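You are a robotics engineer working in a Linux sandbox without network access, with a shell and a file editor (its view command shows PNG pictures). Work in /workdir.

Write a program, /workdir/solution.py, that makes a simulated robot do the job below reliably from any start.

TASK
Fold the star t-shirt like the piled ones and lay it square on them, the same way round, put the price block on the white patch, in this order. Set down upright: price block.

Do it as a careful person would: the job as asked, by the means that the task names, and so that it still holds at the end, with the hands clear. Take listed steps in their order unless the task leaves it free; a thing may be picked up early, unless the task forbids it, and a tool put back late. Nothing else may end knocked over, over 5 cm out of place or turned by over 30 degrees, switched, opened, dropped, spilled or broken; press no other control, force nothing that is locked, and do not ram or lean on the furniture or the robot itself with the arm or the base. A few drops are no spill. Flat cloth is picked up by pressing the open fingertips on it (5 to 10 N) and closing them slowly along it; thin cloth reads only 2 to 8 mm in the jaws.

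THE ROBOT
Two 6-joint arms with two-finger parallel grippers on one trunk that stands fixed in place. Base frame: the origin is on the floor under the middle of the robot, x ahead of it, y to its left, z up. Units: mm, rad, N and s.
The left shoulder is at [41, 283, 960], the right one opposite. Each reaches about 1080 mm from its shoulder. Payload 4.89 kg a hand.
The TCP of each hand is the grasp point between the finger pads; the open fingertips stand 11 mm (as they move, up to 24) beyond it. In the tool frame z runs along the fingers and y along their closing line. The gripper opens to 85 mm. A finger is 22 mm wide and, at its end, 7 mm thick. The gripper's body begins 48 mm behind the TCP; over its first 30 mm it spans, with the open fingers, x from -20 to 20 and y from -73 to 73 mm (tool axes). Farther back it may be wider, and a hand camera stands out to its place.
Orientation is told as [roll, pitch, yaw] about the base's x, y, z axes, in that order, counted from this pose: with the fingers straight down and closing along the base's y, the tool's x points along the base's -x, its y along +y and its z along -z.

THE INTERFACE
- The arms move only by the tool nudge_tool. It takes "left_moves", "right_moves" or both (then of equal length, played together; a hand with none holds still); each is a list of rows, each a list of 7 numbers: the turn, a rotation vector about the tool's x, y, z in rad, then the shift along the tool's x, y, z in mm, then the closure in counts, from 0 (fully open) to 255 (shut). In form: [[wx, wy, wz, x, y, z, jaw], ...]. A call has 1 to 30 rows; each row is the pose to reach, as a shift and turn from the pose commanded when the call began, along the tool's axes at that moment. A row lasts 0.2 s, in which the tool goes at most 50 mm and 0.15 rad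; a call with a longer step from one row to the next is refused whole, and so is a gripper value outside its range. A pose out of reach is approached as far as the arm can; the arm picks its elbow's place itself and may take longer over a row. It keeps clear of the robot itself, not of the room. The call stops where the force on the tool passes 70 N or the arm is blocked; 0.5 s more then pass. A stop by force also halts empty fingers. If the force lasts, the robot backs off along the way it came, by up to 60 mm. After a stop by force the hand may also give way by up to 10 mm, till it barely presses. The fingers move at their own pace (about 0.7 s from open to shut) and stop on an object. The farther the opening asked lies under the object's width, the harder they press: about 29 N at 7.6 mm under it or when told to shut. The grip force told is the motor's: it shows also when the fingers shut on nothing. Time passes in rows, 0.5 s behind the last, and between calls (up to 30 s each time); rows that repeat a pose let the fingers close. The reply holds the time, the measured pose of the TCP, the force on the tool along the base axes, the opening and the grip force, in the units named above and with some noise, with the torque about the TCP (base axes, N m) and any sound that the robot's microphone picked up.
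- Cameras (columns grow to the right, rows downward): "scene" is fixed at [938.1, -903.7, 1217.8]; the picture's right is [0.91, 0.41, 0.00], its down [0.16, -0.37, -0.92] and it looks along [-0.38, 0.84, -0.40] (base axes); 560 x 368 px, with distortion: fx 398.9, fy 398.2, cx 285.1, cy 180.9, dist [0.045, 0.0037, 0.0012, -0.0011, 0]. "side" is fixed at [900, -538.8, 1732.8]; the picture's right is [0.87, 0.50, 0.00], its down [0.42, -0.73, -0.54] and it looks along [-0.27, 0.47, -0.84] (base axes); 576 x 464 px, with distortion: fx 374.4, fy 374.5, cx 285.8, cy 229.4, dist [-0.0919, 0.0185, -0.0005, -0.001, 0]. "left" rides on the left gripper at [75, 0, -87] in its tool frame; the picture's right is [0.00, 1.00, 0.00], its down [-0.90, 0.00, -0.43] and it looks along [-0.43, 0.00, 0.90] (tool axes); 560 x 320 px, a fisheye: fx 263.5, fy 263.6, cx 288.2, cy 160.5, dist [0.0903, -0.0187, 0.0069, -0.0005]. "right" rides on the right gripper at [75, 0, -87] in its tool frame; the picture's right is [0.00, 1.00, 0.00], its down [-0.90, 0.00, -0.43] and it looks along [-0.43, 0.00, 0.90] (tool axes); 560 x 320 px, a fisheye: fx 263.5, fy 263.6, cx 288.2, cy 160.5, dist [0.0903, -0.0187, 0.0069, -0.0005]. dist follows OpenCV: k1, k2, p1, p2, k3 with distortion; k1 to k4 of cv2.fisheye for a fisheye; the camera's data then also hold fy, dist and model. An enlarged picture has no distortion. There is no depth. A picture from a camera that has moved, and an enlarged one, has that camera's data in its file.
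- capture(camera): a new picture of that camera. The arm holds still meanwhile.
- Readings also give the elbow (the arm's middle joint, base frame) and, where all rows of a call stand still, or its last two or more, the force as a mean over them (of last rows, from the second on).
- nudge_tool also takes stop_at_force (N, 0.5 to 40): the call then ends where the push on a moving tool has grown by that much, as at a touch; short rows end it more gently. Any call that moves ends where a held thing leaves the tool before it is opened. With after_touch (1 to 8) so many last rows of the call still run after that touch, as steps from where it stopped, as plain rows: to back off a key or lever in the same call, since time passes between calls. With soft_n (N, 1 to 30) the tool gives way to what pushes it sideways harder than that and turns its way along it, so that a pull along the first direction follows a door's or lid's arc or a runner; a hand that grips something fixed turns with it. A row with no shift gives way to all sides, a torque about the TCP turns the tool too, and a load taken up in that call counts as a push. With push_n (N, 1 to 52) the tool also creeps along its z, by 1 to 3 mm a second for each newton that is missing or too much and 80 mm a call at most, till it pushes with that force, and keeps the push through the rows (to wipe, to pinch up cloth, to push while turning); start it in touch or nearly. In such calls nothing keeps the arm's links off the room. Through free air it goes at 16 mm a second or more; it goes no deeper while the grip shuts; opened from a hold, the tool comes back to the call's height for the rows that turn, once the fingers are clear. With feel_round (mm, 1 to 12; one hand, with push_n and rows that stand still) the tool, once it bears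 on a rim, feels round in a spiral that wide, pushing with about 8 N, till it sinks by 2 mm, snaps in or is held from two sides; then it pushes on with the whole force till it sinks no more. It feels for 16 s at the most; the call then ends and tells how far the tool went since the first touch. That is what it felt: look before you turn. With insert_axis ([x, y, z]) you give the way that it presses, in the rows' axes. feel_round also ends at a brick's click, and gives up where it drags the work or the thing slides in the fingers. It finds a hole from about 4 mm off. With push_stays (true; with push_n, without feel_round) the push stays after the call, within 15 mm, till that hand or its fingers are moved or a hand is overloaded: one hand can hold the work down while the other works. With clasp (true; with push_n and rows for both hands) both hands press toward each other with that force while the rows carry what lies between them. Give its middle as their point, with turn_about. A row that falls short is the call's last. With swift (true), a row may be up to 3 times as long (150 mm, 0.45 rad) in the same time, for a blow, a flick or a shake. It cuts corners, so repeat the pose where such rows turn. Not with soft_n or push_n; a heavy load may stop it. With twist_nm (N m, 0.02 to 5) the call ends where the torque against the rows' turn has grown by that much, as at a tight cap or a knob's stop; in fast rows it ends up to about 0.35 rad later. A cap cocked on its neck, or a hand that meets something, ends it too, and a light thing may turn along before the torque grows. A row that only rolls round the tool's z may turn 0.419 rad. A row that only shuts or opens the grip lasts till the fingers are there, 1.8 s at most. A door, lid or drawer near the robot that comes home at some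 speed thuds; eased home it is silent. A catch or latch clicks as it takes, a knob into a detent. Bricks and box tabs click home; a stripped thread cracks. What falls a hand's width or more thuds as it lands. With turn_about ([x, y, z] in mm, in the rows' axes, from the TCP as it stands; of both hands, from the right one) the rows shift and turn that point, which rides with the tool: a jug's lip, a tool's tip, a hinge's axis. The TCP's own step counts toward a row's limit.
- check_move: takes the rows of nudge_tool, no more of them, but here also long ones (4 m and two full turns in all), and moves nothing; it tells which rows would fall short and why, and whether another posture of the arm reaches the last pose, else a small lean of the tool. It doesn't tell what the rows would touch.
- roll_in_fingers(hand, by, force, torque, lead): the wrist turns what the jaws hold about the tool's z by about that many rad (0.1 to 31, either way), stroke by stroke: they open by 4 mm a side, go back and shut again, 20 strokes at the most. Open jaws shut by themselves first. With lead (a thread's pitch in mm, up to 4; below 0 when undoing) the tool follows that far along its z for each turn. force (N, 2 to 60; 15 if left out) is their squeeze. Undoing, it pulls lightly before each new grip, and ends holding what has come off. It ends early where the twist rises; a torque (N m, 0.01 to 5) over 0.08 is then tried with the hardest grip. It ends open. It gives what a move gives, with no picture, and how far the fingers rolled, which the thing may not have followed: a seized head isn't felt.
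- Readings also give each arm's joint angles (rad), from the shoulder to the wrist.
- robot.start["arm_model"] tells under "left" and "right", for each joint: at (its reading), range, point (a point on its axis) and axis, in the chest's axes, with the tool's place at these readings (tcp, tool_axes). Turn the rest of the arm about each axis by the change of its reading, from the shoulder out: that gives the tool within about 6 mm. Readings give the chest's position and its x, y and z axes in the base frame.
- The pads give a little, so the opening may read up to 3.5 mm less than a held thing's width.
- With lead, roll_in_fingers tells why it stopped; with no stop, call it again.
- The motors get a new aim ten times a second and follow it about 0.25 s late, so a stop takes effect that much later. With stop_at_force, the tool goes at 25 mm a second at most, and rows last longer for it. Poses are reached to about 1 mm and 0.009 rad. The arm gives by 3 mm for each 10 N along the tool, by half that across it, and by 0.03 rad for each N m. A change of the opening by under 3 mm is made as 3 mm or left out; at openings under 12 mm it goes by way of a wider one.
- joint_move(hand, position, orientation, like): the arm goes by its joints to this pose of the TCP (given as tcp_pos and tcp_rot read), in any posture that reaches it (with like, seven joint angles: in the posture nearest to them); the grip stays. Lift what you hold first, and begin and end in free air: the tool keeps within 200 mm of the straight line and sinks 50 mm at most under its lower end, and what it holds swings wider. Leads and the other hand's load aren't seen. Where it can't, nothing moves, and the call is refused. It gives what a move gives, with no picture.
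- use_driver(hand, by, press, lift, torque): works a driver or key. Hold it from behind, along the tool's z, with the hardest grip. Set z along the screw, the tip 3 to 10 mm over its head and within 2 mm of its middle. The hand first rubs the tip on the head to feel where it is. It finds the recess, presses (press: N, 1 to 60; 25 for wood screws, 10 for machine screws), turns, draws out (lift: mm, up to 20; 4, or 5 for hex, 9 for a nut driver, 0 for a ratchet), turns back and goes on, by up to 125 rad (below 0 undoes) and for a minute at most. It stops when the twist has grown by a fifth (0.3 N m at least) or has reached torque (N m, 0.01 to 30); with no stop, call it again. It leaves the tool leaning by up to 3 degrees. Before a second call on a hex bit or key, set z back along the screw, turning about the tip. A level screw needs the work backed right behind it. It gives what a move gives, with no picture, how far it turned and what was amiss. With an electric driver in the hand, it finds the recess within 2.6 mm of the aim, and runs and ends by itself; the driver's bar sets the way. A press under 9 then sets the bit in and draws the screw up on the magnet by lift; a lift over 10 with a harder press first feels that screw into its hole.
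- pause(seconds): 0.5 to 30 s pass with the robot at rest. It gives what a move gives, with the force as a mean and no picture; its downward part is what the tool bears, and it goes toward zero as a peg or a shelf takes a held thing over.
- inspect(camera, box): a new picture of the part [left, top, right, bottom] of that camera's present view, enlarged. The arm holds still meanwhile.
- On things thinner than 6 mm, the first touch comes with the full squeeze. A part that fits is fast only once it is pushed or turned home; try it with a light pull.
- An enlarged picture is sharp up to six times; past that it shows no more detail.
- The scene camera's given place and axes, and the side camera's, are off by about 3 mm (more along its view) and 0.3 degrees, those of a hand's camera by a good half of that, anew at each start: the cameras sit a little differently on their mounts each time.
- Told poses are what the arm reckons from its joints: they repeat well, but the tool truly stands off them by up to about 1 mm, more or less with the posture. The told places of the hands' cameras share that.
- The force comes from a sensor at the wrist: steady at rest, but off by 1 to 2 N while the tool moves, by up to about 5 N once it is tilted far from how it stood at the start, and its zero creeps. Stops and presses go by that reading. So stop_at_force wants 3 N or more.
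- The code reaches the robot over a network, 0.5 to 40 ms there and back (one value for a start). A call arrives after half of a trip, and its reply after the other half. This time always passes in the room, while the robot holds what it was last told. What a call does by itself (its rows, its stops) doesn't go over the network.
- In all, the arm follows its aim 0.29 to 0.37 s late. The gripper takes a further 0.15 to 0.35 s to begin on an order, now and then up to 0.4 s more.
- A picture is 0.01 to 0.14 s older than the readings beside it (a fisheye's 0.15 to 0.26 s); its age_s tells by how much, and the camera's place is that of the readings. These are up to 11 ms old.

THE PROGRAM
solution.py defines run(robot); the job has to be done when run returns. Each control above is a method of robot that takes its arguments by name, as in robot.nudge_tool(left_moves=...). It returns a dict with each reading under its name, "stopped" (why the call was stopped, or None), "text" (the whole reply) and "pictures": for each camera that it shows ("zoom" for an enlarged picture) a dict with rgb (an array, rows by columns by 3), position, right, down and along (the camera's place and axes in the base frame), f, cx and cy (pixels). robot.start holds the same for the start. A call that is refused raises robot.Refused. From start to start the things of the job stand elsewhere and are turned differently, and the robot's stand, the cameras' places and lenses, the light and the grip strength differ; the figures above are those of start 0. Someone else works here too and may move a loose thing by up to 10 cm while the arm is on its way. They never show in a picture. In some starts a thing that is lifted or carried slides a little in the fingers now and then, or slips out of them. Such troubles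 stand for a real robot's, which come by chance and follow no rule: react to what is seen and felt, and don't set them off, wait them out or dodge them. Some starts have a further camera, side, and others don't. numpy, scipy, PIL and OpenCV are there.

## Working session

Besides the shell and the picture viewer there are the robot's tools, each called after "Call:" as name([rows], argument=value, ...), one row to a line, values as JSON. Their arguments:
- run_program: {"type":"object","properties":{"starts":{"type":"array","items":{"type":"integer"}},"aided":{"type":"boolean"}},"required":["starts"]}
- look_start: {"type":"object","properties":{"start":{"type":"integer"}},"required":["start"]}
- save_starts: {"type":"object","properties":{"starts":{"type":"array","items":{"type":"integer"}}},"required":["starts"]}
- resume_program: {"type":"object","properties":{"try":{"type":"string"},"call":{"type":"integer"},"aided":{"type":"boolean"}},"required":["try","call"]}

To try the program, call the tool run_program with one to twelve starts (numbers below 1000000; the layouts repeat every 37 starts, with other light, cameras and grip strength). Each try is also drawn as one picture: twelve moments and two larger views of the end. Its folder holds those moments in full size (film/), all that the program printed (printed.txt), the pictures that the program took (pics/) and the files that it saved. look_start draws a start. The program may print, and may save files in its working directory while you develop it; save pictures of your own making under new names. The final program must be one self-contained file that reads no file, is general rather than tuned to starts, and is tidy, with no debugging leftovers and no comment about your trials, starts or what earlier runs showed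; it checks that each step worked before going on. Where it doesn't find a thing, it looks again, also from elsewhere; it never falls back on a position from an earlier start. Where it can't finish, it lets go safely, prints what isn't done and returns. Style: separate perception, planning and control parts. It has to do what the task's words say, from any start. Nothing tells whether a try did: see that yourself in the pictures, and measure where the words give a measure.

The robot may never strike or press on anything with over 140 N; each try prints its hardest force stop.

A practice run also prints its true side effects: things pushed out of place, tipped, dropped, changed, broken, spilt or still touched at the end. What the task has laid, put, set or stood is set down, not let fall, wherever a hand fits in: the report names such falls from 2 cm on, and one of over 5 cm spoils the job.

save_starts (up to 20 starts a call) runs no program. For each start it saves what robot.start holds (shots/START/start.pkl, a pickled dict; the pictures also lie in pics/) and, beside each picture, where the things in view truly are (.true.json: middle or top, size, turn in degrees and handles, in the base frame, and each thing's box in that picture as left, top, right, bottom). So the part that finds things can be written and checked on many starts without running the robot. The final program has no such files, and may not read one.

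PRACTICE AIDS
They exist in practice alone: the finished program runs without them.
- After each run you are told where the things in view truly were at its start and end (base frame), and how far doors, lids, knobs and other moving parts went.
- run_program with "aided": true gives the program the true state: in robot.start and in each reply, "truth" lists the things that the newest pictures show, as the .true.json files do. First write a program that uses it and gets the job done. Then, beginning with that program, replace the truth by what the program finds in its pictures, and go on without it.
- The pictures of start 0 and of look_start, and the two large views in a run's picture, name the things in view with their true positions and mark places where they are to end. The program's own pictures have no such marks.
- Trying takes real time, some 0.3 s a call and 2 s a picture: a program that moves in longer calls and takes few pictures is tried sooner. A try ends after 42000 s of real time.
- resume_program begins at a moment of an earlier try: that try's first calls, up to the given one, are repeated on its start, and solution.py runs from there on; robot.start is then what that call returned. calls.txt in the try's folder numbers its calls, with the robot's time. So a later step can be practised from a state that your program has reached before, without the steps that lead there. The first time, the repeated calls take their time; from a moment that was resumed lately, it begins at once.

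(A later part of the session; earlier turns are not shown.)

```bash
cd /workdir/dev; cat f2_see.py
```

```text
# --------------------------------------------------------------------------
# Perception
# --------------------------------------------------------------------------

BLUE, DEEP_BLUE = 0.15, 0.22


def project(pic, points):
    """Pixels (column, row) of points in a hand camera's picture, fisheye or enlarged."""
    d = np.asarray(points, float) - pic["position"]
    x, y, z = d @ pic["right"], d @ pic["down"], d @ pic["along"]
    if pic.get("model") == "fisheye":
        r = np.hypot(x, y) + 1e-9
        t = np.minimum(np.arctan2(r, z), 1.5)
        scale = t * np.polyval([*pic["dist"][::-1], 1], t**2) / r
    else:
        scale = 1 / np.maximum(z, 1e-3)
    pixels = np.stack([pic["cx"] + pic["f"] * x * scale, pic["cy"] + pic.get("fy", pic["f"]) * y * scale], -1)
    return np.clip(pixels, -1e4, 1e4)


def ray(pic, pixel):
    """The direction through a pixel of a fisheye picture."""
    lens = np.array([[pic["f"], 0, pic["cx"]], [0, pic["fy"], pic["cy"]], [0, 0, 1]])
    x, y = cv2.fisheye.undistortPoints(np.array([[pixel]], float), lens, np.array(pic["dist"], float)).ravel()
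    return unit(np.array([x, y, 1]) @ [pic["right"], pic["down"], pic["along"]])


def triangulate(pics, directions):
    """Where rays from the pictures' cameras meet, or None if they pass each other."""
    across = [np.eye(3) - np.outer(d, d) for d in directions]
    point = np.linalg.solve(sum(across), sum(m @ pic["position"] for m, pic in zip(across, pics)))
    miss = max(np.linalg.norm(m @ (point - pic["position"])) for m, pic in zip(across, pics))
    return point if miss < 15 else None


def blueness(rgb):
    rgb = cv2.GaussianBlur(rgb.astype(np.float32), (0, 0), 1.0)
    return (rgb[..., 2] - rgb[..., 0]) / (rgb[..., 2] + rgb[..., 0] + 20)


def largest(mask, structure=None):
    """The largest connected part of a mask."""
    labels, count = ndimage.label(mask, structure)
    return labels == np.bincount(labels.ravel())[1:].argmax() + 1 if count else mask


def resample(line, step=3.0):
    """Evenly spaced points along a line of complex points."""
    run = np.r_[0, np.cumsum(np.abs(np.diff(line)))]
    at = np.arange(0, run[-1], step)
    return np.interp(at, run, line.real) + 1j * np.interp(at, run, line.imag)


def outline(first, last):
    """A stretch of the shirt's outline between two corners; those on its right side count below zero."""
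    half = np.array([complex(*p) for p in HALF_OUTLINE])
    return resample(np.r_[half[:0:-1].conj(), half][HEM + first:HEM + last + 1])


class TopView:
    """A picture redrawn to scale at the height z of a frame; rows run along its u, columns along its v."""

    def __init__(self, pic, frame, u_range, v_range, z=0.0, step=1.5):
        self.frame, self.step = frame, step
        self.u, self.v = np.meshgrid(np.arange(*u_range, step), np.arange(*v_range, step), indexing="ij")
        self.points = frame.point(self.u[..., None], self.v[..., None])
        pixels = project(pic, self.points + z * UP).astype(np.float32)
        self.rgb = cv2.remap(pic["rgb"], pixels[..., 0], pixels[..., 1], cv2.INTER_LINEAR)
        self.seen = ((pixels >= 0) & (pixels <= np.array(pic["rgb"].shape[1::-1]) - 1)).all(-1)

    def sample(self, image, points):
        """An image's values at complex points (u + iv)."""
        cells = [(points.real - self.u[0, 0]) / self.step, (points.imag - self.v[0, 0]) / self.step]
        return ndimage.map_coordinates(image, cells, order=1, mode="nearest")

    def beyond(self, frame, size):
        """How far each cell lies outside a rectangle; below zero inside it."""
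        return (np.abs(frame.local(self.points)) - size / 2).max(-1)


class Silhouette:
    """The largest stretch of blue cloth in a top view, or in a part of it."""

    def __init__(self, view, within=True):
        blue = ndimage.binary_opening((blueness(view.rgb) > BLUE) & within, iterations=2)
        self.view, self.mask = view, ndimage.binary_fill_holes(largest(blue))
        self.area = self.mask.sum() * view.step**2
        inner, outer = (ndimage.distance_transform_edt(m) for m in (self.mask, ~self.mask))
        self.depth = ndimage.gaussian_filter(inner - outer, 0.8) * view.step

    def middle(self):
        return self.view.points[self.mask].mean(0)

    def rim(self):
        """The boundary as complex points (u + iv), anticlockwise."""
        if self.area < 2000:
            raise Trouble("no shirt is in view")
        cells = cv2.findContours(self.mask.astype(np.uint8), cv2.RETR_EXTERNAL, cv2.CHAIN_APPROX_NONE)[0][0][:, 0]
        rim = ndimage.gaussian_filter1d((self.view.u + 1j * self.view.v)[cells[:, 1], cells[:, 0]], 1.5, mode="wrap")
        return resample(rim if np.sum((rim.conj() * np.roll(rim, -1)).imag) > 0 else rim[::-1])

    def rim_in(self, frame):
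        rim = self.rim()[:, None]
        return frame.local(self.view.frame.point(rim.real, rim.imag))

    def fit(self, shape):
        """The frame in which a stretch of outline lies best on the rim, and the share of it that does."""
        rim, middle = self.rim(), shape.mean()
        stretches = rim[(np.arange(len(rim))[:, None] + np.arange(len(shape))) % len(rim)]
        centres = stretches.mean(1)

        def gaps(x):
            return self.view.sample(self.depth, x[0] + 1j * x[1] + np.exp(1j * x[2]) * (shape - middle))

        guesses = np.stack([centres.real, centres.imag, np.angle(stretches @ (shape - middle).conj())])
        cost = np.minimum(np.abs(gaps(guesses[..., None])), 15).mean(1)
        lows = np.flatnonzero(cost == ndimage.minimum_filter1d(cost, 9, mode="wrap"))
        best = min((optimize.least_squares(gaps, guesses[:, i], loss="cauchy", f_scale=2.5, x_scale=[1, 1, 0.01])
                    for i in lows[np.argsort(cost[lows])[:5]]), key=lambda fit: fit.cost)
        u, v, angle = best.x
        origin = u + 1j * v - np.exp(1j * angle) * middle
        return self.view.frame.at(origin.real, origin.imag, angle), np.mean(np.abs(best.fun) < 5)


def find_star(view, about):
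    """The shirt's frame as told by the star on its chest, near the bearing about, or None."""
    tint, cells = blueness(view.rgb), view.u + 1j * view.v
    printed = np.clip((DEEP_BLUE - tint) / 0.14, 0, 1)
    on_cloth = ndimage.uniform_filter(printed, int(130 / view.step)) < 0.55
    core = np.where(on_cloth, ndimage.gaussian_filter(tint, 6 / view.step), 1)
    yellow = np.clip(core.min() + 0.2 - tint, 0, None) * (np.abs(cells - cells.flat[core.argmin()]) < 25)
    if core.min() > 0 or not yellow.any():
        return None
    middle = np.average(cells, weights=yellow)
    weight = printed * (np.abs(cells - middle) < STAR_RADIUS - 9)
    five_points = np.sum(weight * (cells - middle)**5) / np.sum(weight * np.abs(cells - middle)**5)
    if abs(five_points) < 0.45:
        return None
    angle = about + wrap(view.frame.angle + np.angle(five_points) / 5 - about, 0.4 * np.pi)
    return view.frame.at(middle.real, middle.imag, angle - view.frame.angle).at(STAR_DEPTH, 0)


def lowest_tip(pics, top, floor, step=4.0):
    """The lowest tip of the shirt that hangs from top, carved from level pictures; of two, the nearer one."""
    across = np.arange(-180, 181, step)
    heights = np.arange(floor, top[2] - 120, step)
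    grid = np.stack(np.meshgrid(top[0] + across, top[1] + across, heights, indexing="ij"), -1)
    cells = np.arange(grid.size // 3)
    for pic in pics:
        blue = blueness(pic["rgb"]) > DEEP_BLUE
        openings = cv2.GaussianBlur(pic["rgb"], (0, 0), 1.0).max(-1) < 35
        cloth = ndimage.binary_dilation(blue, iterations=30, mask=blue | openings)
        swaying = ndimage.maximum_filter1d(cloth, 9, axis=1)
        pixels = project(pic, grid.reshape(-1, 3)[cells])
        cells = cells[ndimage.map_coordinates(swaying, pixels.T[::-1], order=0)]
    solid = np.zeros(grid.shape[:3], bool)
    solid.flat[cells] = True
    body = largest(solid, np.ones((3, 3, 3)))
    if body.sum() * step**3 < 2e4:
        return None
    low = np.flatnonzero(body.any((0, 1)))[0]
    labels, count = ndimage.label(body[..., low:low + 4], np.ones((3, 3, 3)))
    tips = []
    for k in range(1, count + 1):
        part = grid[..., low:low + 4, :][labels == k]
        z = part[:, 2].min()
        tips.append(at_height(np.average(part, 0, np.exp((z - part[:, 2]) / 2.5)), z))
    return min(tips, key=lambda p: p[2] + 0.1 * dist(p, pics[-1]["position"]))


def against_ring(depth):
    inside, ring = depth > 0, (depth <= 0) & (depth > -9)
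    return inside / inside.sum() - ring / ring.sum()


def along_outline(depth):
    line = np.exp(-(depth / 2.5)**2)
    return line / line.sum()


def find_rectangle(view, size, layers, least, rounding=0.0, within=True):
    """The frame of the rectangle that fits a top view best, or None if its score is under least.

    A layer is an image with a function that weighs its cells by their depth in the rectangle."""
    reach = int((np.hypot(*size) / 2 + 10) / view.step)
    span = np.arange(-reach, reach + 1) * view.step

    def scores(angle):
        cells = (span[:, None] + 1j * span) * np.exp(-1j * angle)
        a, b = np.abs(cells.real) - size[0] / 2 + rounding, np.abs(cells.imag) - size[1] / 2 + rounding
        depth = rounding - np.hypot(np.maximum(a, 0), np.maximum(b, 0)) - np.minimum(np.maximum(a, b), 0)
        total = sum(cv2.filter2D(image.astype(np.float32), -1, weigh(depth)) for image, weigh in layers)
        return total * (view.seen & within)

    angle = 0.0
    for turns in np.linspace(-np.pi / 2, np.pi / 2, 40), np.linspace(-0.06, 0.06, 9):
        angle = max(angle + turns, key=lambda a: scores(a).max())
    score = scores(angle)
    best = score.argmax()
    return view.frame.at(view.u.flat[best], view.v.flat[best], angle) if score.max() > least else None


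def find_patch(view):
    """The white patch's frame, or None."""
    white = np.log(view.rgb.min(-1) + 20.0) - np.abs(blueness(view.rgb))
    return find_rectangle(view, PATCH_SIZE, [(white, against_ring)], 0.5)


def find_tub(view):
    """The frame of the tub, whose rim shows as a thin white line, or None."""
    white = np.log(view.rgb.min(-1) + 20.0)
    thin = np.minimum(white - ndimage.grey_opening(white, int(11 / view.step) | 1), 0.2)
    return find_rectangle(view, TUB_SIZE, [(thin, along_outline)], 0.05, 18)


def find_block(view):
    """The frame of the price block, whose top is redder than what is around it and sharply edged, or None."""
    light = np.log(cv2.GaussianBlur(view.rgb.astype(np.float32), (0, 0), 1.0 / view.step) + 10)
    warmth = light[..., 0] - light[..., 2]
    wood = np.median(warmth[warmth >= min(0.1, warmth.max())])
    on_board = ndimage.binary_fill_holes((warmth < 0.5 * wood) & view.seen)
    lit = light[..., 0] > ndimage.maximum_filter(light[..., 0], int(30 / view.step)) - 0.7
    redder = np.clip((warmth - wood * np.where(on_board, 0.2, 1)) / 0.12, 0, 1) * lit
    slope = np.linalg.norm(np.gradient(light, view.step, axis=(0, 1)), axis=0).max(-1)
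    free = view.seen & ~ndimage.binary_fill_holes(blueness(view.rgb) > BLUE)
    layers = [(redder, against_ring), (np.minimum(slope / 0.03, 1), along_outline)]
    return find_rectangle(view, BLOCK_SIZE, layers, 1.3, 2, ndimage.binary_erosion(free, iterations=int(20 / view.step)))


def find_edge(view):
    """The frame whose v axis is the last long straight edge as u grows, where the table begins, or None."""
    change = ndimage.gaussian_filter(np.log(view.rgb + 10.0), (3 / view.step, 6 / view.step, 0), order=(1, 0, 0))
    inside = ndimage.binary_erosion(view.seen, iterations=8, border_value=1)
    sharpness = np.linalg.norm(change, axis=-1) / view.step * inside
    middle, slopes = view.v[0].mean(), np.arange(-0.2, 0.2, 0.005)
    scores = np.array([np.percentile(view.sample(sharpness, view.u + slope * (view.v - middle) + 1j * view.v), 30, 1)
                       for slope in slopes])
    best = scores.max(0)
    peaks = np.flatnonzero((best == ndimage.maximum_filter1d(best, 21)) & (best > max(0.02, 0.5 * best.max())))
    if not peaks.size:
        return None
    return view.frame.at(view.u[peaks[-1], 0], middle, -np.arctan(slopes[scores[:, peaks[-1]].argmax()]))


def find_board(pics):
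    """From two high pictures: the frame that points from the white patch to the star on the pile, and how
    much higher that star lies. None if they don't show both."""
    directions = []
    for pic in pics:
        blue = blueness(pic["rgb"]) > BLUE
        print_on_cloth = largest(ndimage.binary_fill_holes(blue) & ~blue)
        if print_on_cloth.sum() < 50:
            return None
        directions.append(ray(pic, ndimage.center_of_mass(print_on_cloth)[::-1]))
    star = triangulate(pics, directions)
    if star is None:
        return None
    patches = [find_patch(TopView(pic, Frame(star - 40 * UP, 0), (-190, 190), (-190, 190), step=2.0)) for pic in pics]
    if None in patches:
        return None
    patch = triangulate(pics, [unit(p.origin - pic["position"]) for p, pic in zip(patches, pics)])
    return None if patch is None else (Frame(patch, bearing(star - patch)), star[2] - patch[2])


def find_pile(view):
    """The pile's frame and size, and the frame of its top shirt, or None."""
    shirt = find_star(view, view.frame.angle)
    if shirt is None:
        return None
    rim = Silhouette(view).rim_in(shirt)
    return shirt.at(*(rim.max(0) + rim.min(0)) / 2), np.ptp(rim, axis=0), shirt


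def find_waist_fold(rim):
    """From the doubled shirt's rim in its own frame: slope and u of the fold, or None if it is not evenly doubled."""
    edge = rim[(rim[:, 0] < -185) & (np.abs(rim[:, 1]) < 110)]
    if len(edge) < 50 or rim[np.abs(rim[:, 1]) < 100, 0].max() > 25:
        return None
    slope, waist = np.polyfit(edge[:, 1], edge[:, 0], 1)
    return (slope, waist) if abs(slope) < 0.15 and abs(waist + SHIRT_LENGTH / 2) < 25 else None


def misfit(view, site):
    """By how much the top shirt sticks out past the pile or lies off the place of the one below it."""
    shirt = find_star(view, site.pile.angle)
    if shirt is None:
        return np.inf
    overhang = (np.abs(Silhouette(view).rim_in(site.pile)) - site.pile_size / 2).max()
    offsets = [site.pile_shirt.local(shirt.point(u, 0)) - [u, 0] for u in (0, -site.pile_size[0])]
    return max(overhang, np.abs(offsets).max())
```

```bash
cd /workdir/dev; cat z_dev.py x1.py build.sh grid.py lib.py fake2.py; sed -n 55,90p a8.py; ls /workdir /workdir/*/ | head -80
```

```text
# ---- development hooks ----
import time, pickle, os, traceback, builtins
_log=open('log.txt','w',buffering=1); _T0=time.time(); _N=[0]; _J=[None]
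def LOG(*a): _log.write(' '.join(str(np.round(x,1).tolist() if isinstance(x,np.ndarray) else round(float(x),2) if isinstance(x,float) else x) for x in a)+'\n')
def print(*a): LOG('!!',*a); builtins.print(*[str(x)[:150] for x in a])
def START(): return int(os.getcwd().split('start')[-1].split('_')[0])
def SAVE(tag,**kw):
    os.makedirs('d',exist_ok=True); _N[0]+=1
    def pack(x):
        if isinstance(x,dict): return {k:(cv2.imencode('.png',v)[1].tobytes() if k=='rgb' else pack(v)) for k,v in x.items()}
        if isinstance(x,(list,tuple)): return [pack(v) for v in x]
        if isinstance(x,Frame): return {'origin':x.origin,'angle':x.angle}
        return x
    pickle.dump(pack(kw),open(f'd/{_N[0]:03d}_{tag}.pkl','wb'))
def STAR(rig): return next((t for t in rig.state.get('truth') or [] if 'star' in t['name']),None)
def _wrap(owner,name,after=None,before=None):
    f=owner[name] if isinstance(owner,dict) else getattr(owner,name)
    def g(*a,**k):
        if before: before(*a,**k)
        r=f(*a,**k)
        if after:
            try: after(r,*a,**k)
            except Exception: LOG('hook',name,traceback.format_exc()[-200:])
        return r
    owner.__setitem__(name,g) if isinstance(owner,dict) else setattr(owner,name,g)
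def _trace(s,rig,control,**k):
    if control=='nudge_tool':
        hs=[h for h in HANDS if h+'_moves' in k]
        LOG(f"   t={s['t']} r={time.time()-_T0:.0f} n={len(k[hs[0]+'_moves'])}",*[f"{h[0]}:{np.round(s[h+'_tcp_pos']).astype(int).tolist()} F{s[h+'_wrist_force']} gap {s[h+'_finger_gap']}" for h in hs],(s['stopped'] or '')[:90],s['text'][max(0,s['text'].find('short')-100):][:250] if 'short' in s.get('text','') else '')
    if control=='check_move' and 'short' in s['text']: LOG('   check',s['text'][:160])
    if control=='inspect': rig.ZOOM=s['pictures']['zoom']
    if control=='capture': rig.WHOLE=s['pictures'][k['camera']]; rig.TRUTH=s.get('truth')
_wrap(Rig,'_call',_trace)
_STAGE=['']
def _stage(n):
    def b(job,*a,**k): _STAGE[0]=n; _J[0]=job; LOG('==',n)
    _wrap(Job,n,before=b)
for _n in 'survey make_room return_tub pick_up take_corners lay_askew lay_flat double_up lay_on_pile place_block withdraw'.split(): _stage(_n)
def _looked(view,job,hand,frame,ur,vr,z=0.0,step=1.5,swing=0.0):
    rig=job.rig; T=job.site.table; SAVE(_STAGE[0],pic=rig.ZOOM,frame=frame,ur=ur,vr=vr,z=z,step=step,truth=rig.TRUTH,T=T)
    t=STAR(rig)
    if t and _STAGE[0] in('lay_askew','double_up','lay_on_pile'): LOG('   truth',np.round(T.local(np.array(t['own_corners']+[t['neck']]))).astype(int).tolist(),t['lies_open'],'top',t['top_z']-740)
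_wrap(Job,'look',_looked)
def _fr(F): return None if F is None else (np.round(F.origin).astype(int).tolist(),round(float(np.degrees(F.angle)),1))
def _sought(r,job,what,*a): LOG('seek',what,_fr(r) if isinstance(r,Frame) else [_fr(x) if isinstance(x,Frame) else np.round(x).tolist() if np.size(x)<3 else '' for x in r] if isinstance(r,tuple) else r if isinstance(r,float) else '')
_wrap(Job,'seek',_sought)
_wrap(Rig,'feel_height',lambda r,*a:LOG('height',r))
_G=globals()
_wrap(_G,'find_board',lambda r,pics:(SAVE('board',pics=pics),LOG('board',r and (_fr(r[0]),round(r[1])))))
def _tip(r,pics,top,floor):
    if len(pics)==3 or r is None:
        rig=_J[0].rig; t=STAR(rig); SAVE('hang',pics=pics,top=top,truth=t,tip=r)
        if r is None: return LOG('TIP none')
        if t: oc=np.array(t['own_corners']); i=int(np.linalg.norm(oc-r,axis=1).argmin()); LOG('TIP',i,r-oc[i],round(dist(top,r)),(top[2]-oc[:,2]))
        else: LOG('TIP ?',round(dist(top,r)))
_wrap(_G,'lowest_tip',_tip)
_wrap(Silhouette,'fit',lambda r,*a:LOG('fit',float(r[1]),_fr(r[0])))
_wrap(_G,'waist_pinches',lambda r,T,S,rim:LOG('flat hem',rim[np.abs(rim[:,1])<60,0].min(),[S.local(p.point) for p in r.values()]))
_wrap(_G,'find_waist_fold',lambda r,rim:LOG('half waist',r and np.array(r)*[100,1],'top',rim[np.abs(rim[:,1])<100,0].max(),'end',rim[np.abs(rim[:,1]+112)<11,0].max(),'b',rim[:,1].min(),rim[:,1].max()))
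_wrap(Rig,'pinch',lambda r,rig,ps:LOG('pinch',r,{h:round(float(p.tilt),2) for h,p in ps.items()}))
_wrap(Rig,'first_clear',lambda r,rig,c:LOG('tilts',{h:round(float(np.arccos(-w[-1][1][2,2])),2) for h,w in r.items()}))
def _misfit(r,view,site):
    rig=_J[0].rig; P=site.pile; S=find_star(view,P.angle); rim=Silhouette(view).rim_in(P); t=STAR(rig)
    LOG('PILED',float(r),'star',S and site.pile_shirt.local(S.point(-161,0))+[161,0],S and float(np.degrees(S.angle-P.angle)),'rim',rim.min(0),rim.max(0))
    if t:
        LOG('PILED truth',np.round(P.local(np.array(t['corners']))).astype(int).tolist(),t.get('size'),'top',t['top_z']-P.origin[2],'neck',P.local(t['neck']),'own',np.round(P.local(np.array(t['own_corners']))).astype(int).tolist(),'pile',[(np.round(P.local(x['centre'])).tolist(),round(x['yaw']+90-np.degrees(P.angle))) for x in rig.state['truth'] if 'folded' in x['name']])
    SAVE('piled',pic=rig.ZOOM,frame=P,ur=(-140,140),vr=(-140,140),z=25,step=1.5,truth=t,T=site.table)
    box=[P.point(a,b,c) for a in(-125,125) for b in(-105,105) for c in(-45,45)]
    SNAP('end',box)
    if SIDES:
        for tag,d in(('near',0),('right',1.35)):
            rot=tool_frame(P.angle+d,0.75); cam=P.point(0,0,160)-330*heading(P.angle+d)
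            try: rig.move({'right':[(cam-rot@CAMERA_IN_TOOL,rot,85)]},rest=1); SAVE(tag,pic=rig.enlarge('right',box))
            except Trouble as e: LOG('side view',e)
SIDES=True
_wrap(_G,'misfit',_misfit)
def SNAP(tag,pts,cam='scene'):
    robot=_J[0].rig.robot; v=robot.capture(camera=cam)['pictures'][cam]; px=project(v,pts); size=np.array(v['rgb'].shape[1::-1])
    low=np.clip(px.min(0)-10,0,size-30); high=np.clip(px.max(0)+10,low+30,size)
    SAVE(tag,pic=robot.inspect(camera=cam,box=[int(x) for x in(*low,*high)])['pictures']['zoom'])
_run=run
def run(robot):
    try:
        if 'EXPERIMENT' in _G: EXPERIMENT()
        _run(robot)
    except Exception: print(traceback.format_exc()[-140:]); LOG(traceback.format_exc())

def EXPERIMENT():
    global PASSES, LAYS
    PASSES, LAYS = 5, 1
#!/bin/bash
cd /workdir/dev; cat "$@" > ../solution.py; python3 -m py_compile ../solution.py && echo built
# grid.py RUN STARTS TAGS W [COLS]; tag, tag:first or tag:all (default last)
import sys; sys.path.insert(0,'/workdir/dev')
from lib import *
run=sys.argv[1]; starts=sys.argv[2].split(','); tags=sys.argv[3].split(','); w=int(sys.argv[4]) if len(sys.argv)>4 else 300
ims=[]
if starts==['all']: starts=sorted((d.split('start')[1] for d in glob.glob(f'/workdir/runs/{run}_*')),key=lambda s:int(s.split('_')[0]))
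for s in starts:
    for tag in tags:
        tag,*how=tag.split(':'); fs=G(f'{run}_start{s}',tag)
        if not fs:
            if how!=['all']: ims.append(np.zeros((w*2//3,w,3),np.uint8))
            continue
        fs=fs if how==['all'] else fs[:1] if how==['first'] else [fs[int(how[0])]] if how else fs[-1:]
        ims+=[tile(f,w) for f in fs]
show(ims,int(sys.argv[5]) if len(sys.argv)>5 else len(tags),w)
import pickle,glob,os,sys,json
import numpy as np,cv2
sys.path.insert(0,'/workdir/dev')
for f in('f1_geom.py','f2_see.py','f3_plan.py'): exec(open('/workdir/dev/'+f).read())
from sheet import sheet
def unpack(x):
    if isinstance(x,dict):
        if set(x)=={'origin','angle'}: return Frame(x['origin'],x['angle'])
        return {k:(cv2.imdecode(np.frombuffer(v,np.uint8),1) if k=='rgb' else unpack(v)) for k,v in x.items()}
    if isinstance(x,list): return [unpack(v) for v in x]
    return x
def LD(f): return unpack(pickle.load(open(f,'rb')))
def G(run,tag): return sorted(glob.glob(f'/workdir/runs/{run}/d/*_{tag}.pkl'),key=lambda f:(f.split('/')[3][:3],int(f.split('start')[1].split('/')[0].split('_')[0]),f))
def name(f): return f.split('/')[3].replace('_start','/')+' '+os.path.basename(f)[:-4]
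def bgr(p,txt=None):
    im=np.ascontiguousarray((p['rgb'] if isinstance(p,dict) else p)[:,:,::-1])
    if txt: cv2.putText(im,txt,(3,13),0,0.42,(0,255,255),1)
    return im
def rectify(pic,T,ur,vr,z,res=1.5):
    U,V=np.meshgrid(np.arange(ur[1],ur[0],-res),np.arange(vr[1],vr[0],-res),indexing='ij')
    q=project(pic,T.origin+U[...,None]*T.u+V[...,None]*T.v+UP*z).astype(np.float32)
    return cv2.remap(pic['rgb'],q[...,0],q[...,1],cv2.INTER_LINEAR)
def show(ims,cols,w): sheet(ims,'/workdir/tmp/s.jpg',cols,w,w)
def view_of(d):
    m=np.array([-20,20]); return TopView(d['pic'],d['frame'],d['ur']+m,d['vr']+m,d['z'],d['step'])
def truth(i):
    th={}
    for f in glob.glob(f'/workdir/shots/{i%37}/pics/*.true.json'):
        for t in json.load(open(f))['things']: th[t['name']]=t
    return th
def tile(f,w,gamma=1.0):
    d=LD(f)
    if 'frame' in d:
        m=np.array([-20,20]); ur,vr=d['ur']+m,d['vr']+m
        im=rectify(d['pic'],d['frame'],ur,vr,d['z'],max(vr[1]-vr[0],(ur[1]-ur[0])/1.0)/w)
    else:
        im=(d['pic'] if 'pic' in d else d['pics'][-1])['rgb']; k=min(w/im.shape[1],0.88*w/im.shape[0]); im=cv2.resize(im,None,fx=k,fy=k,interpolation=cv2.INTER_AREA)
    return bgr(im,name(f)[4:])
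"""kinematic stub for the final structure"""
import sys,os,json,glob,numpy as np
_a=sys.argv; sys.argv=sys.argv[:1]
src=open('/workdir/dev/fake.py').read(); exec(src[:src.index('def hook(s)')].replace("exec(open('/workdir/dev/p1_geom.py').read())","exec(open('/workdir/dev/f1_geom.py').read())"))
def truth(i):
    th={}
    for f in glob.glob(f'/workdir/shots/{i%37}/pics/*.true.json'):
        for t in json.load(open(f))['things']: th[t['name']]=t
    return th
class Robot(Fake):
    def check_move(s,left_moves=None,right_moves=None):
        f=lambda m:m and [x for a,b in zip([[0]*7]+m[:-1],m) for x in((np.array(a)+b)/2,b)]
        return Fake.check_move(s,f(left_moves),f(right_moves))
    def nudge_tool(s,left_moves=None,right_moves=None,**o):
        k={'push_n':1} if 'push_n' in o else {}
        r=Fake.nudge_tool(s,left_moves,right_moves,**k); s.st['right_wrist_force']=r['right_wrist_force']=[0,0,5 if k else 0]
        if s.ns['_STAGE'][0]=='place_block' and r['right_finger_gap']<5: s.st['right_finger_gap']=r['right_finger_gap']=26
        r['text']=''; return r
for i in map(int,_a[1:]):
    d=f'/workdir/tmp/fake/x_start{i}'; os.makedirs(d,exist_ok=True); os.chdir(d)
    ns={}; exec(compile(open('/workdir/solution.py').read(),'solution.py','exec'),ns)
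    ns['SAVE']=lambda *a,**k:None; ns['print']=ns['LOG']
    F=ns['Frame']; th=truth(i); pa=th['white patch']; B=F(pa['top'],np.radians(pa['yaw']+90)); A=np.pi/4 if abs(B.angle)>0.5 else 0
    T=F([*pa['top'][:2],740],A).at(-60,0); J=ns['_J']
    tub=th.get('white tub') or dict(centre=th['blue star t-shirt']['centre'],yaw=np.degrees(A)-90+(i*17%50-25)); home=F([*tub['centre'][:2],740],A+wrap(np.radians(tub['yaw']+90)-A,np.pi))
    cnt={}
    def n(k): cnt[k]=cnt.get(k,0)+1; return cnt[k]
    ns['find_board']=lambda pics:(F(B.origin-[0,0,4],B.angle),35)
    ns['Rig'].feel_height0=ns['Rig'].feel_height; ns['Rig'].feel_height=lambda r,h,p:(r.feel_height0(h,p),740.)[1]
    ns['find_edge']=lambda v:T.at(0,300) if n('e')==1 else T.at(200,865,-np.pi/2)
    P=F(B.point(169,-5,40),B.angle); ns['find_pile']=lambda v:(P,np.array([220,184]),P.at(117,0))
    ns['find_tub']=lambda v:[home,J[0].site.tub_aside() if J[0].site.tub_home else 0][n('t') in(2,3)]
    ns['find_patch']=lambda v:B
    b=th['price block']; blk=F([*b['centre'][:2],740],A+wrap(np.radians(b['yaw']+90)-A,np.pi))
    ns['find_block']=lambda v:blk if n('b')<3 else B
    ns['misfit']=lambda v,s:5.0 if n('m')>int(os.environ.get('REDO',0)) else 40.
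    ns['lowest_tip']=lambda pics,top,fl:top-[0,0,270 if (n('h')-1)//2%2==0 else 440]+[10,10,0]
    def star(v,about): return v.frame.under(T.point(150,165),about-v.frame.angle) if ns['_STAGE'][0]=='double_up' else G[0].at(224,0)
    G=[None]; _h=ns['half_lay']
    _d=ns['Job'].double_up
    def du(j): f=_d(j); G[0]=T.under(f.origin,f.angle-T.angle).at(0,-8); ns['LOG']('tilts fold',T.local(f.origin).round(),round(f.angle-T.angle+np.pi/2,2)); return f
    ns['Job'].double_up=du; ns['find_star']=star
    class Sil:
        def __init__(s,v,within=True): s.view=v; s.area=25000 if n('s')==1 else 0
        def middle(s): return J[0].site.tub.origin
        def fit(s,shape):
            l,r=J[0].rig.tip('left'),ENDS[0]; phi=bearing(l-r)-np.pi/2-T.angle
            return T.under((l+r)/2,phi).at(-180,-135,np.radians(-139)),(1.0 if n('f')%2 else 0.5)
        def rim_in(s,f):
            lo=-435 if ns['_STAGE'][0]=='double_up' else -224; t=np.linspace(0,1,120)
            return np.vstack([np.c_[lo*t,t*0+158],np.c_[lo*t,t*0-140],np.c_[t*0+lo,-140+298*t],np.c_[t*0-5,-140+298*t]])
    ns['Silhouette']=Sil; ENDS=[None]; _l=ns['Rig'].let_go
    def lg(r,hs,gap): ENDS[0]=r.tip('right'); return _l(r,hs,gap)
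    ns['Rig'].let_go=lg
    import time; t0=time.time(); r=Robot(i,ns); ns['PASSES']=1+int(os.environ.get('REDO',0)); ns['run'](r)
    log=open('log.txt').read().split('\n')
    print(i,'t',r.st['t'],'cpu',round(time.time()-t0),'bad',len(r.bad),r.bad[:3],[l[6:] for l in log if l.startswith('tilts')],[l for l in log if 'Not done' in l or 'anew' in l or l.startswith('The')],'\n'.join(log[-6:]) if any('Traceback' in l for l in log) else '',flush=True)
    for sp in spreads:
        steps=steps_(sp[2]) if len(sp)>2 else steps_
        try: w={h:[lean(rig,h,s[h][0],turn([-sp[0] if h=='left' else sp[1],0,0])@s[h][1]) for s in steps] for h in HANDS}
        except Trouble as e: print('duo',sp,e); continue
        if clear(rig,w): print('duo',sp,[round(float(np.arccos(-w[h][-1][1][2,2])),2) for h in HANDS]); return w
    raise Trouble('no clear way')
def least_tilt(rig,h,q,d,start=0.0):
    s=1 if np.cos(rig.arm[h].outward(q)-d)>0 else -1
    for t in start+s*np.arange(0,1.0,0.05):
        R=tool_frame(d,t)
        if all(rig.reaches(h,q+UP*z-R[:,2]*22+6*heading(rig.arm[h].outward(q)),R) for z in(0,60)): return t
    return None
def pinch(rig,spots,push=7):
    """spots: hand -> (middle, d, span, drop, apart, tilt); the finger to the right of d runs lower by drop"""
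    def pose(h,gap,lift=0):
        q,d,g,drop,*_=spots[h]
        R=turn(heading(d)*drop/(max(gap,14)+7))@tool_frame(d,tilt[h])
        return q+UP*lift-R[:,2]*tip_reach(gap)+UP*PAD_HALF_WIDTH*abs(R[2,0])*0.8,R,gap
    for more in (0,0.25,0.5):
        tilt={h:least_tilt(rig,h,s[0],s[1],s[5]+more*s[4]) for h,s in spots.items()}
        if None in tilt.values(): raise Trouble('no pinch frame')
        if clear(rig,{h:[pose(h,s[2],70),pose(h,s[2],0)] for h,s in spots.items()}): break
    print('pinch tilt',tilt)
    rig.move({h:[pose(h,s[2],70)] for h,s in spots.items()})
    rig.move({h:[pose(h,s[2],13),pose(h,s[2],0)] for h,s in spots.items()})
    fr=[1,1,0.8,0.6,0.42,0,0,0,0]
    rig.play({h:[(rig.place(h)+pose(h,s[2]*f)[0]-pose(h,s[2])[0],*pose(h,s[2]*f)[1:]) for f in fr] for h,s in spots.items()},push_n=push)
    return tilt
def plan_half(rig,T,S,E,pts):
    q=S.point(-66,-145,Z+2); print('shoulder',T.local(q),E)
    d=T.angle+wrap(S.angle+np.pi-T.angle)
    tl=pinch(rig,{'right':(q,d,30,0,1,0)})['right']
    W=dist(tip(rig,'left'),tip(rig,'right'))-4; print('W',W); V=395
    D={'left':tool_frame(T.angle,0),'right':tool_frame(T.angle+np.pi/2,0)}
    um=far(rig,T,V,380,Z+380,D,E+380); print('um',um)
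    F=Frame((tip(rig,'left')+tip(rig,'right'))/2,bearing(tip(rig,'left')-tip(rig,'right'))-np.pi/2)
/workdir:
__pycache__
dev
pics
runs
shots
solution.py
start0
tmp

/workdir/__pycache__/:
solution.cpython-313.pyc

/workdir/dev/:
a1.py
a2.py
a3.py
a4.py
a5.py
a6.py
a7.py
a8.py
base0.py
build.sh
clear.py
d_dev.py
e1.py
e2.py
e3.py
e4.py
e5.py
edges.json
f1_geom.py
f2_see.py
f3_plan.py
f4_rig.py
f5_job.py
fake.py
fake2.py
fake_sil.py
grid.py
h.py
h2.py
kin0.py
lib.py
p1_geom.py
p2_cam.py
p3_top.py
p4_rig.py
p5_hang.py
p6_things.py
sheet.py
tops.py
util.py
x1.py
x2.py
z_dev.py

/workdir/pics/:

/workdir/runs/:
003_start0
004_start0
004_start6
004_start9
005_start0
005_start31
005_start6
005_start9
006_start0
006_start6
006_start9
007_start6
008_start2
009_start118
009_start127
009_start137
009_start17
009_start2
009_start41
```

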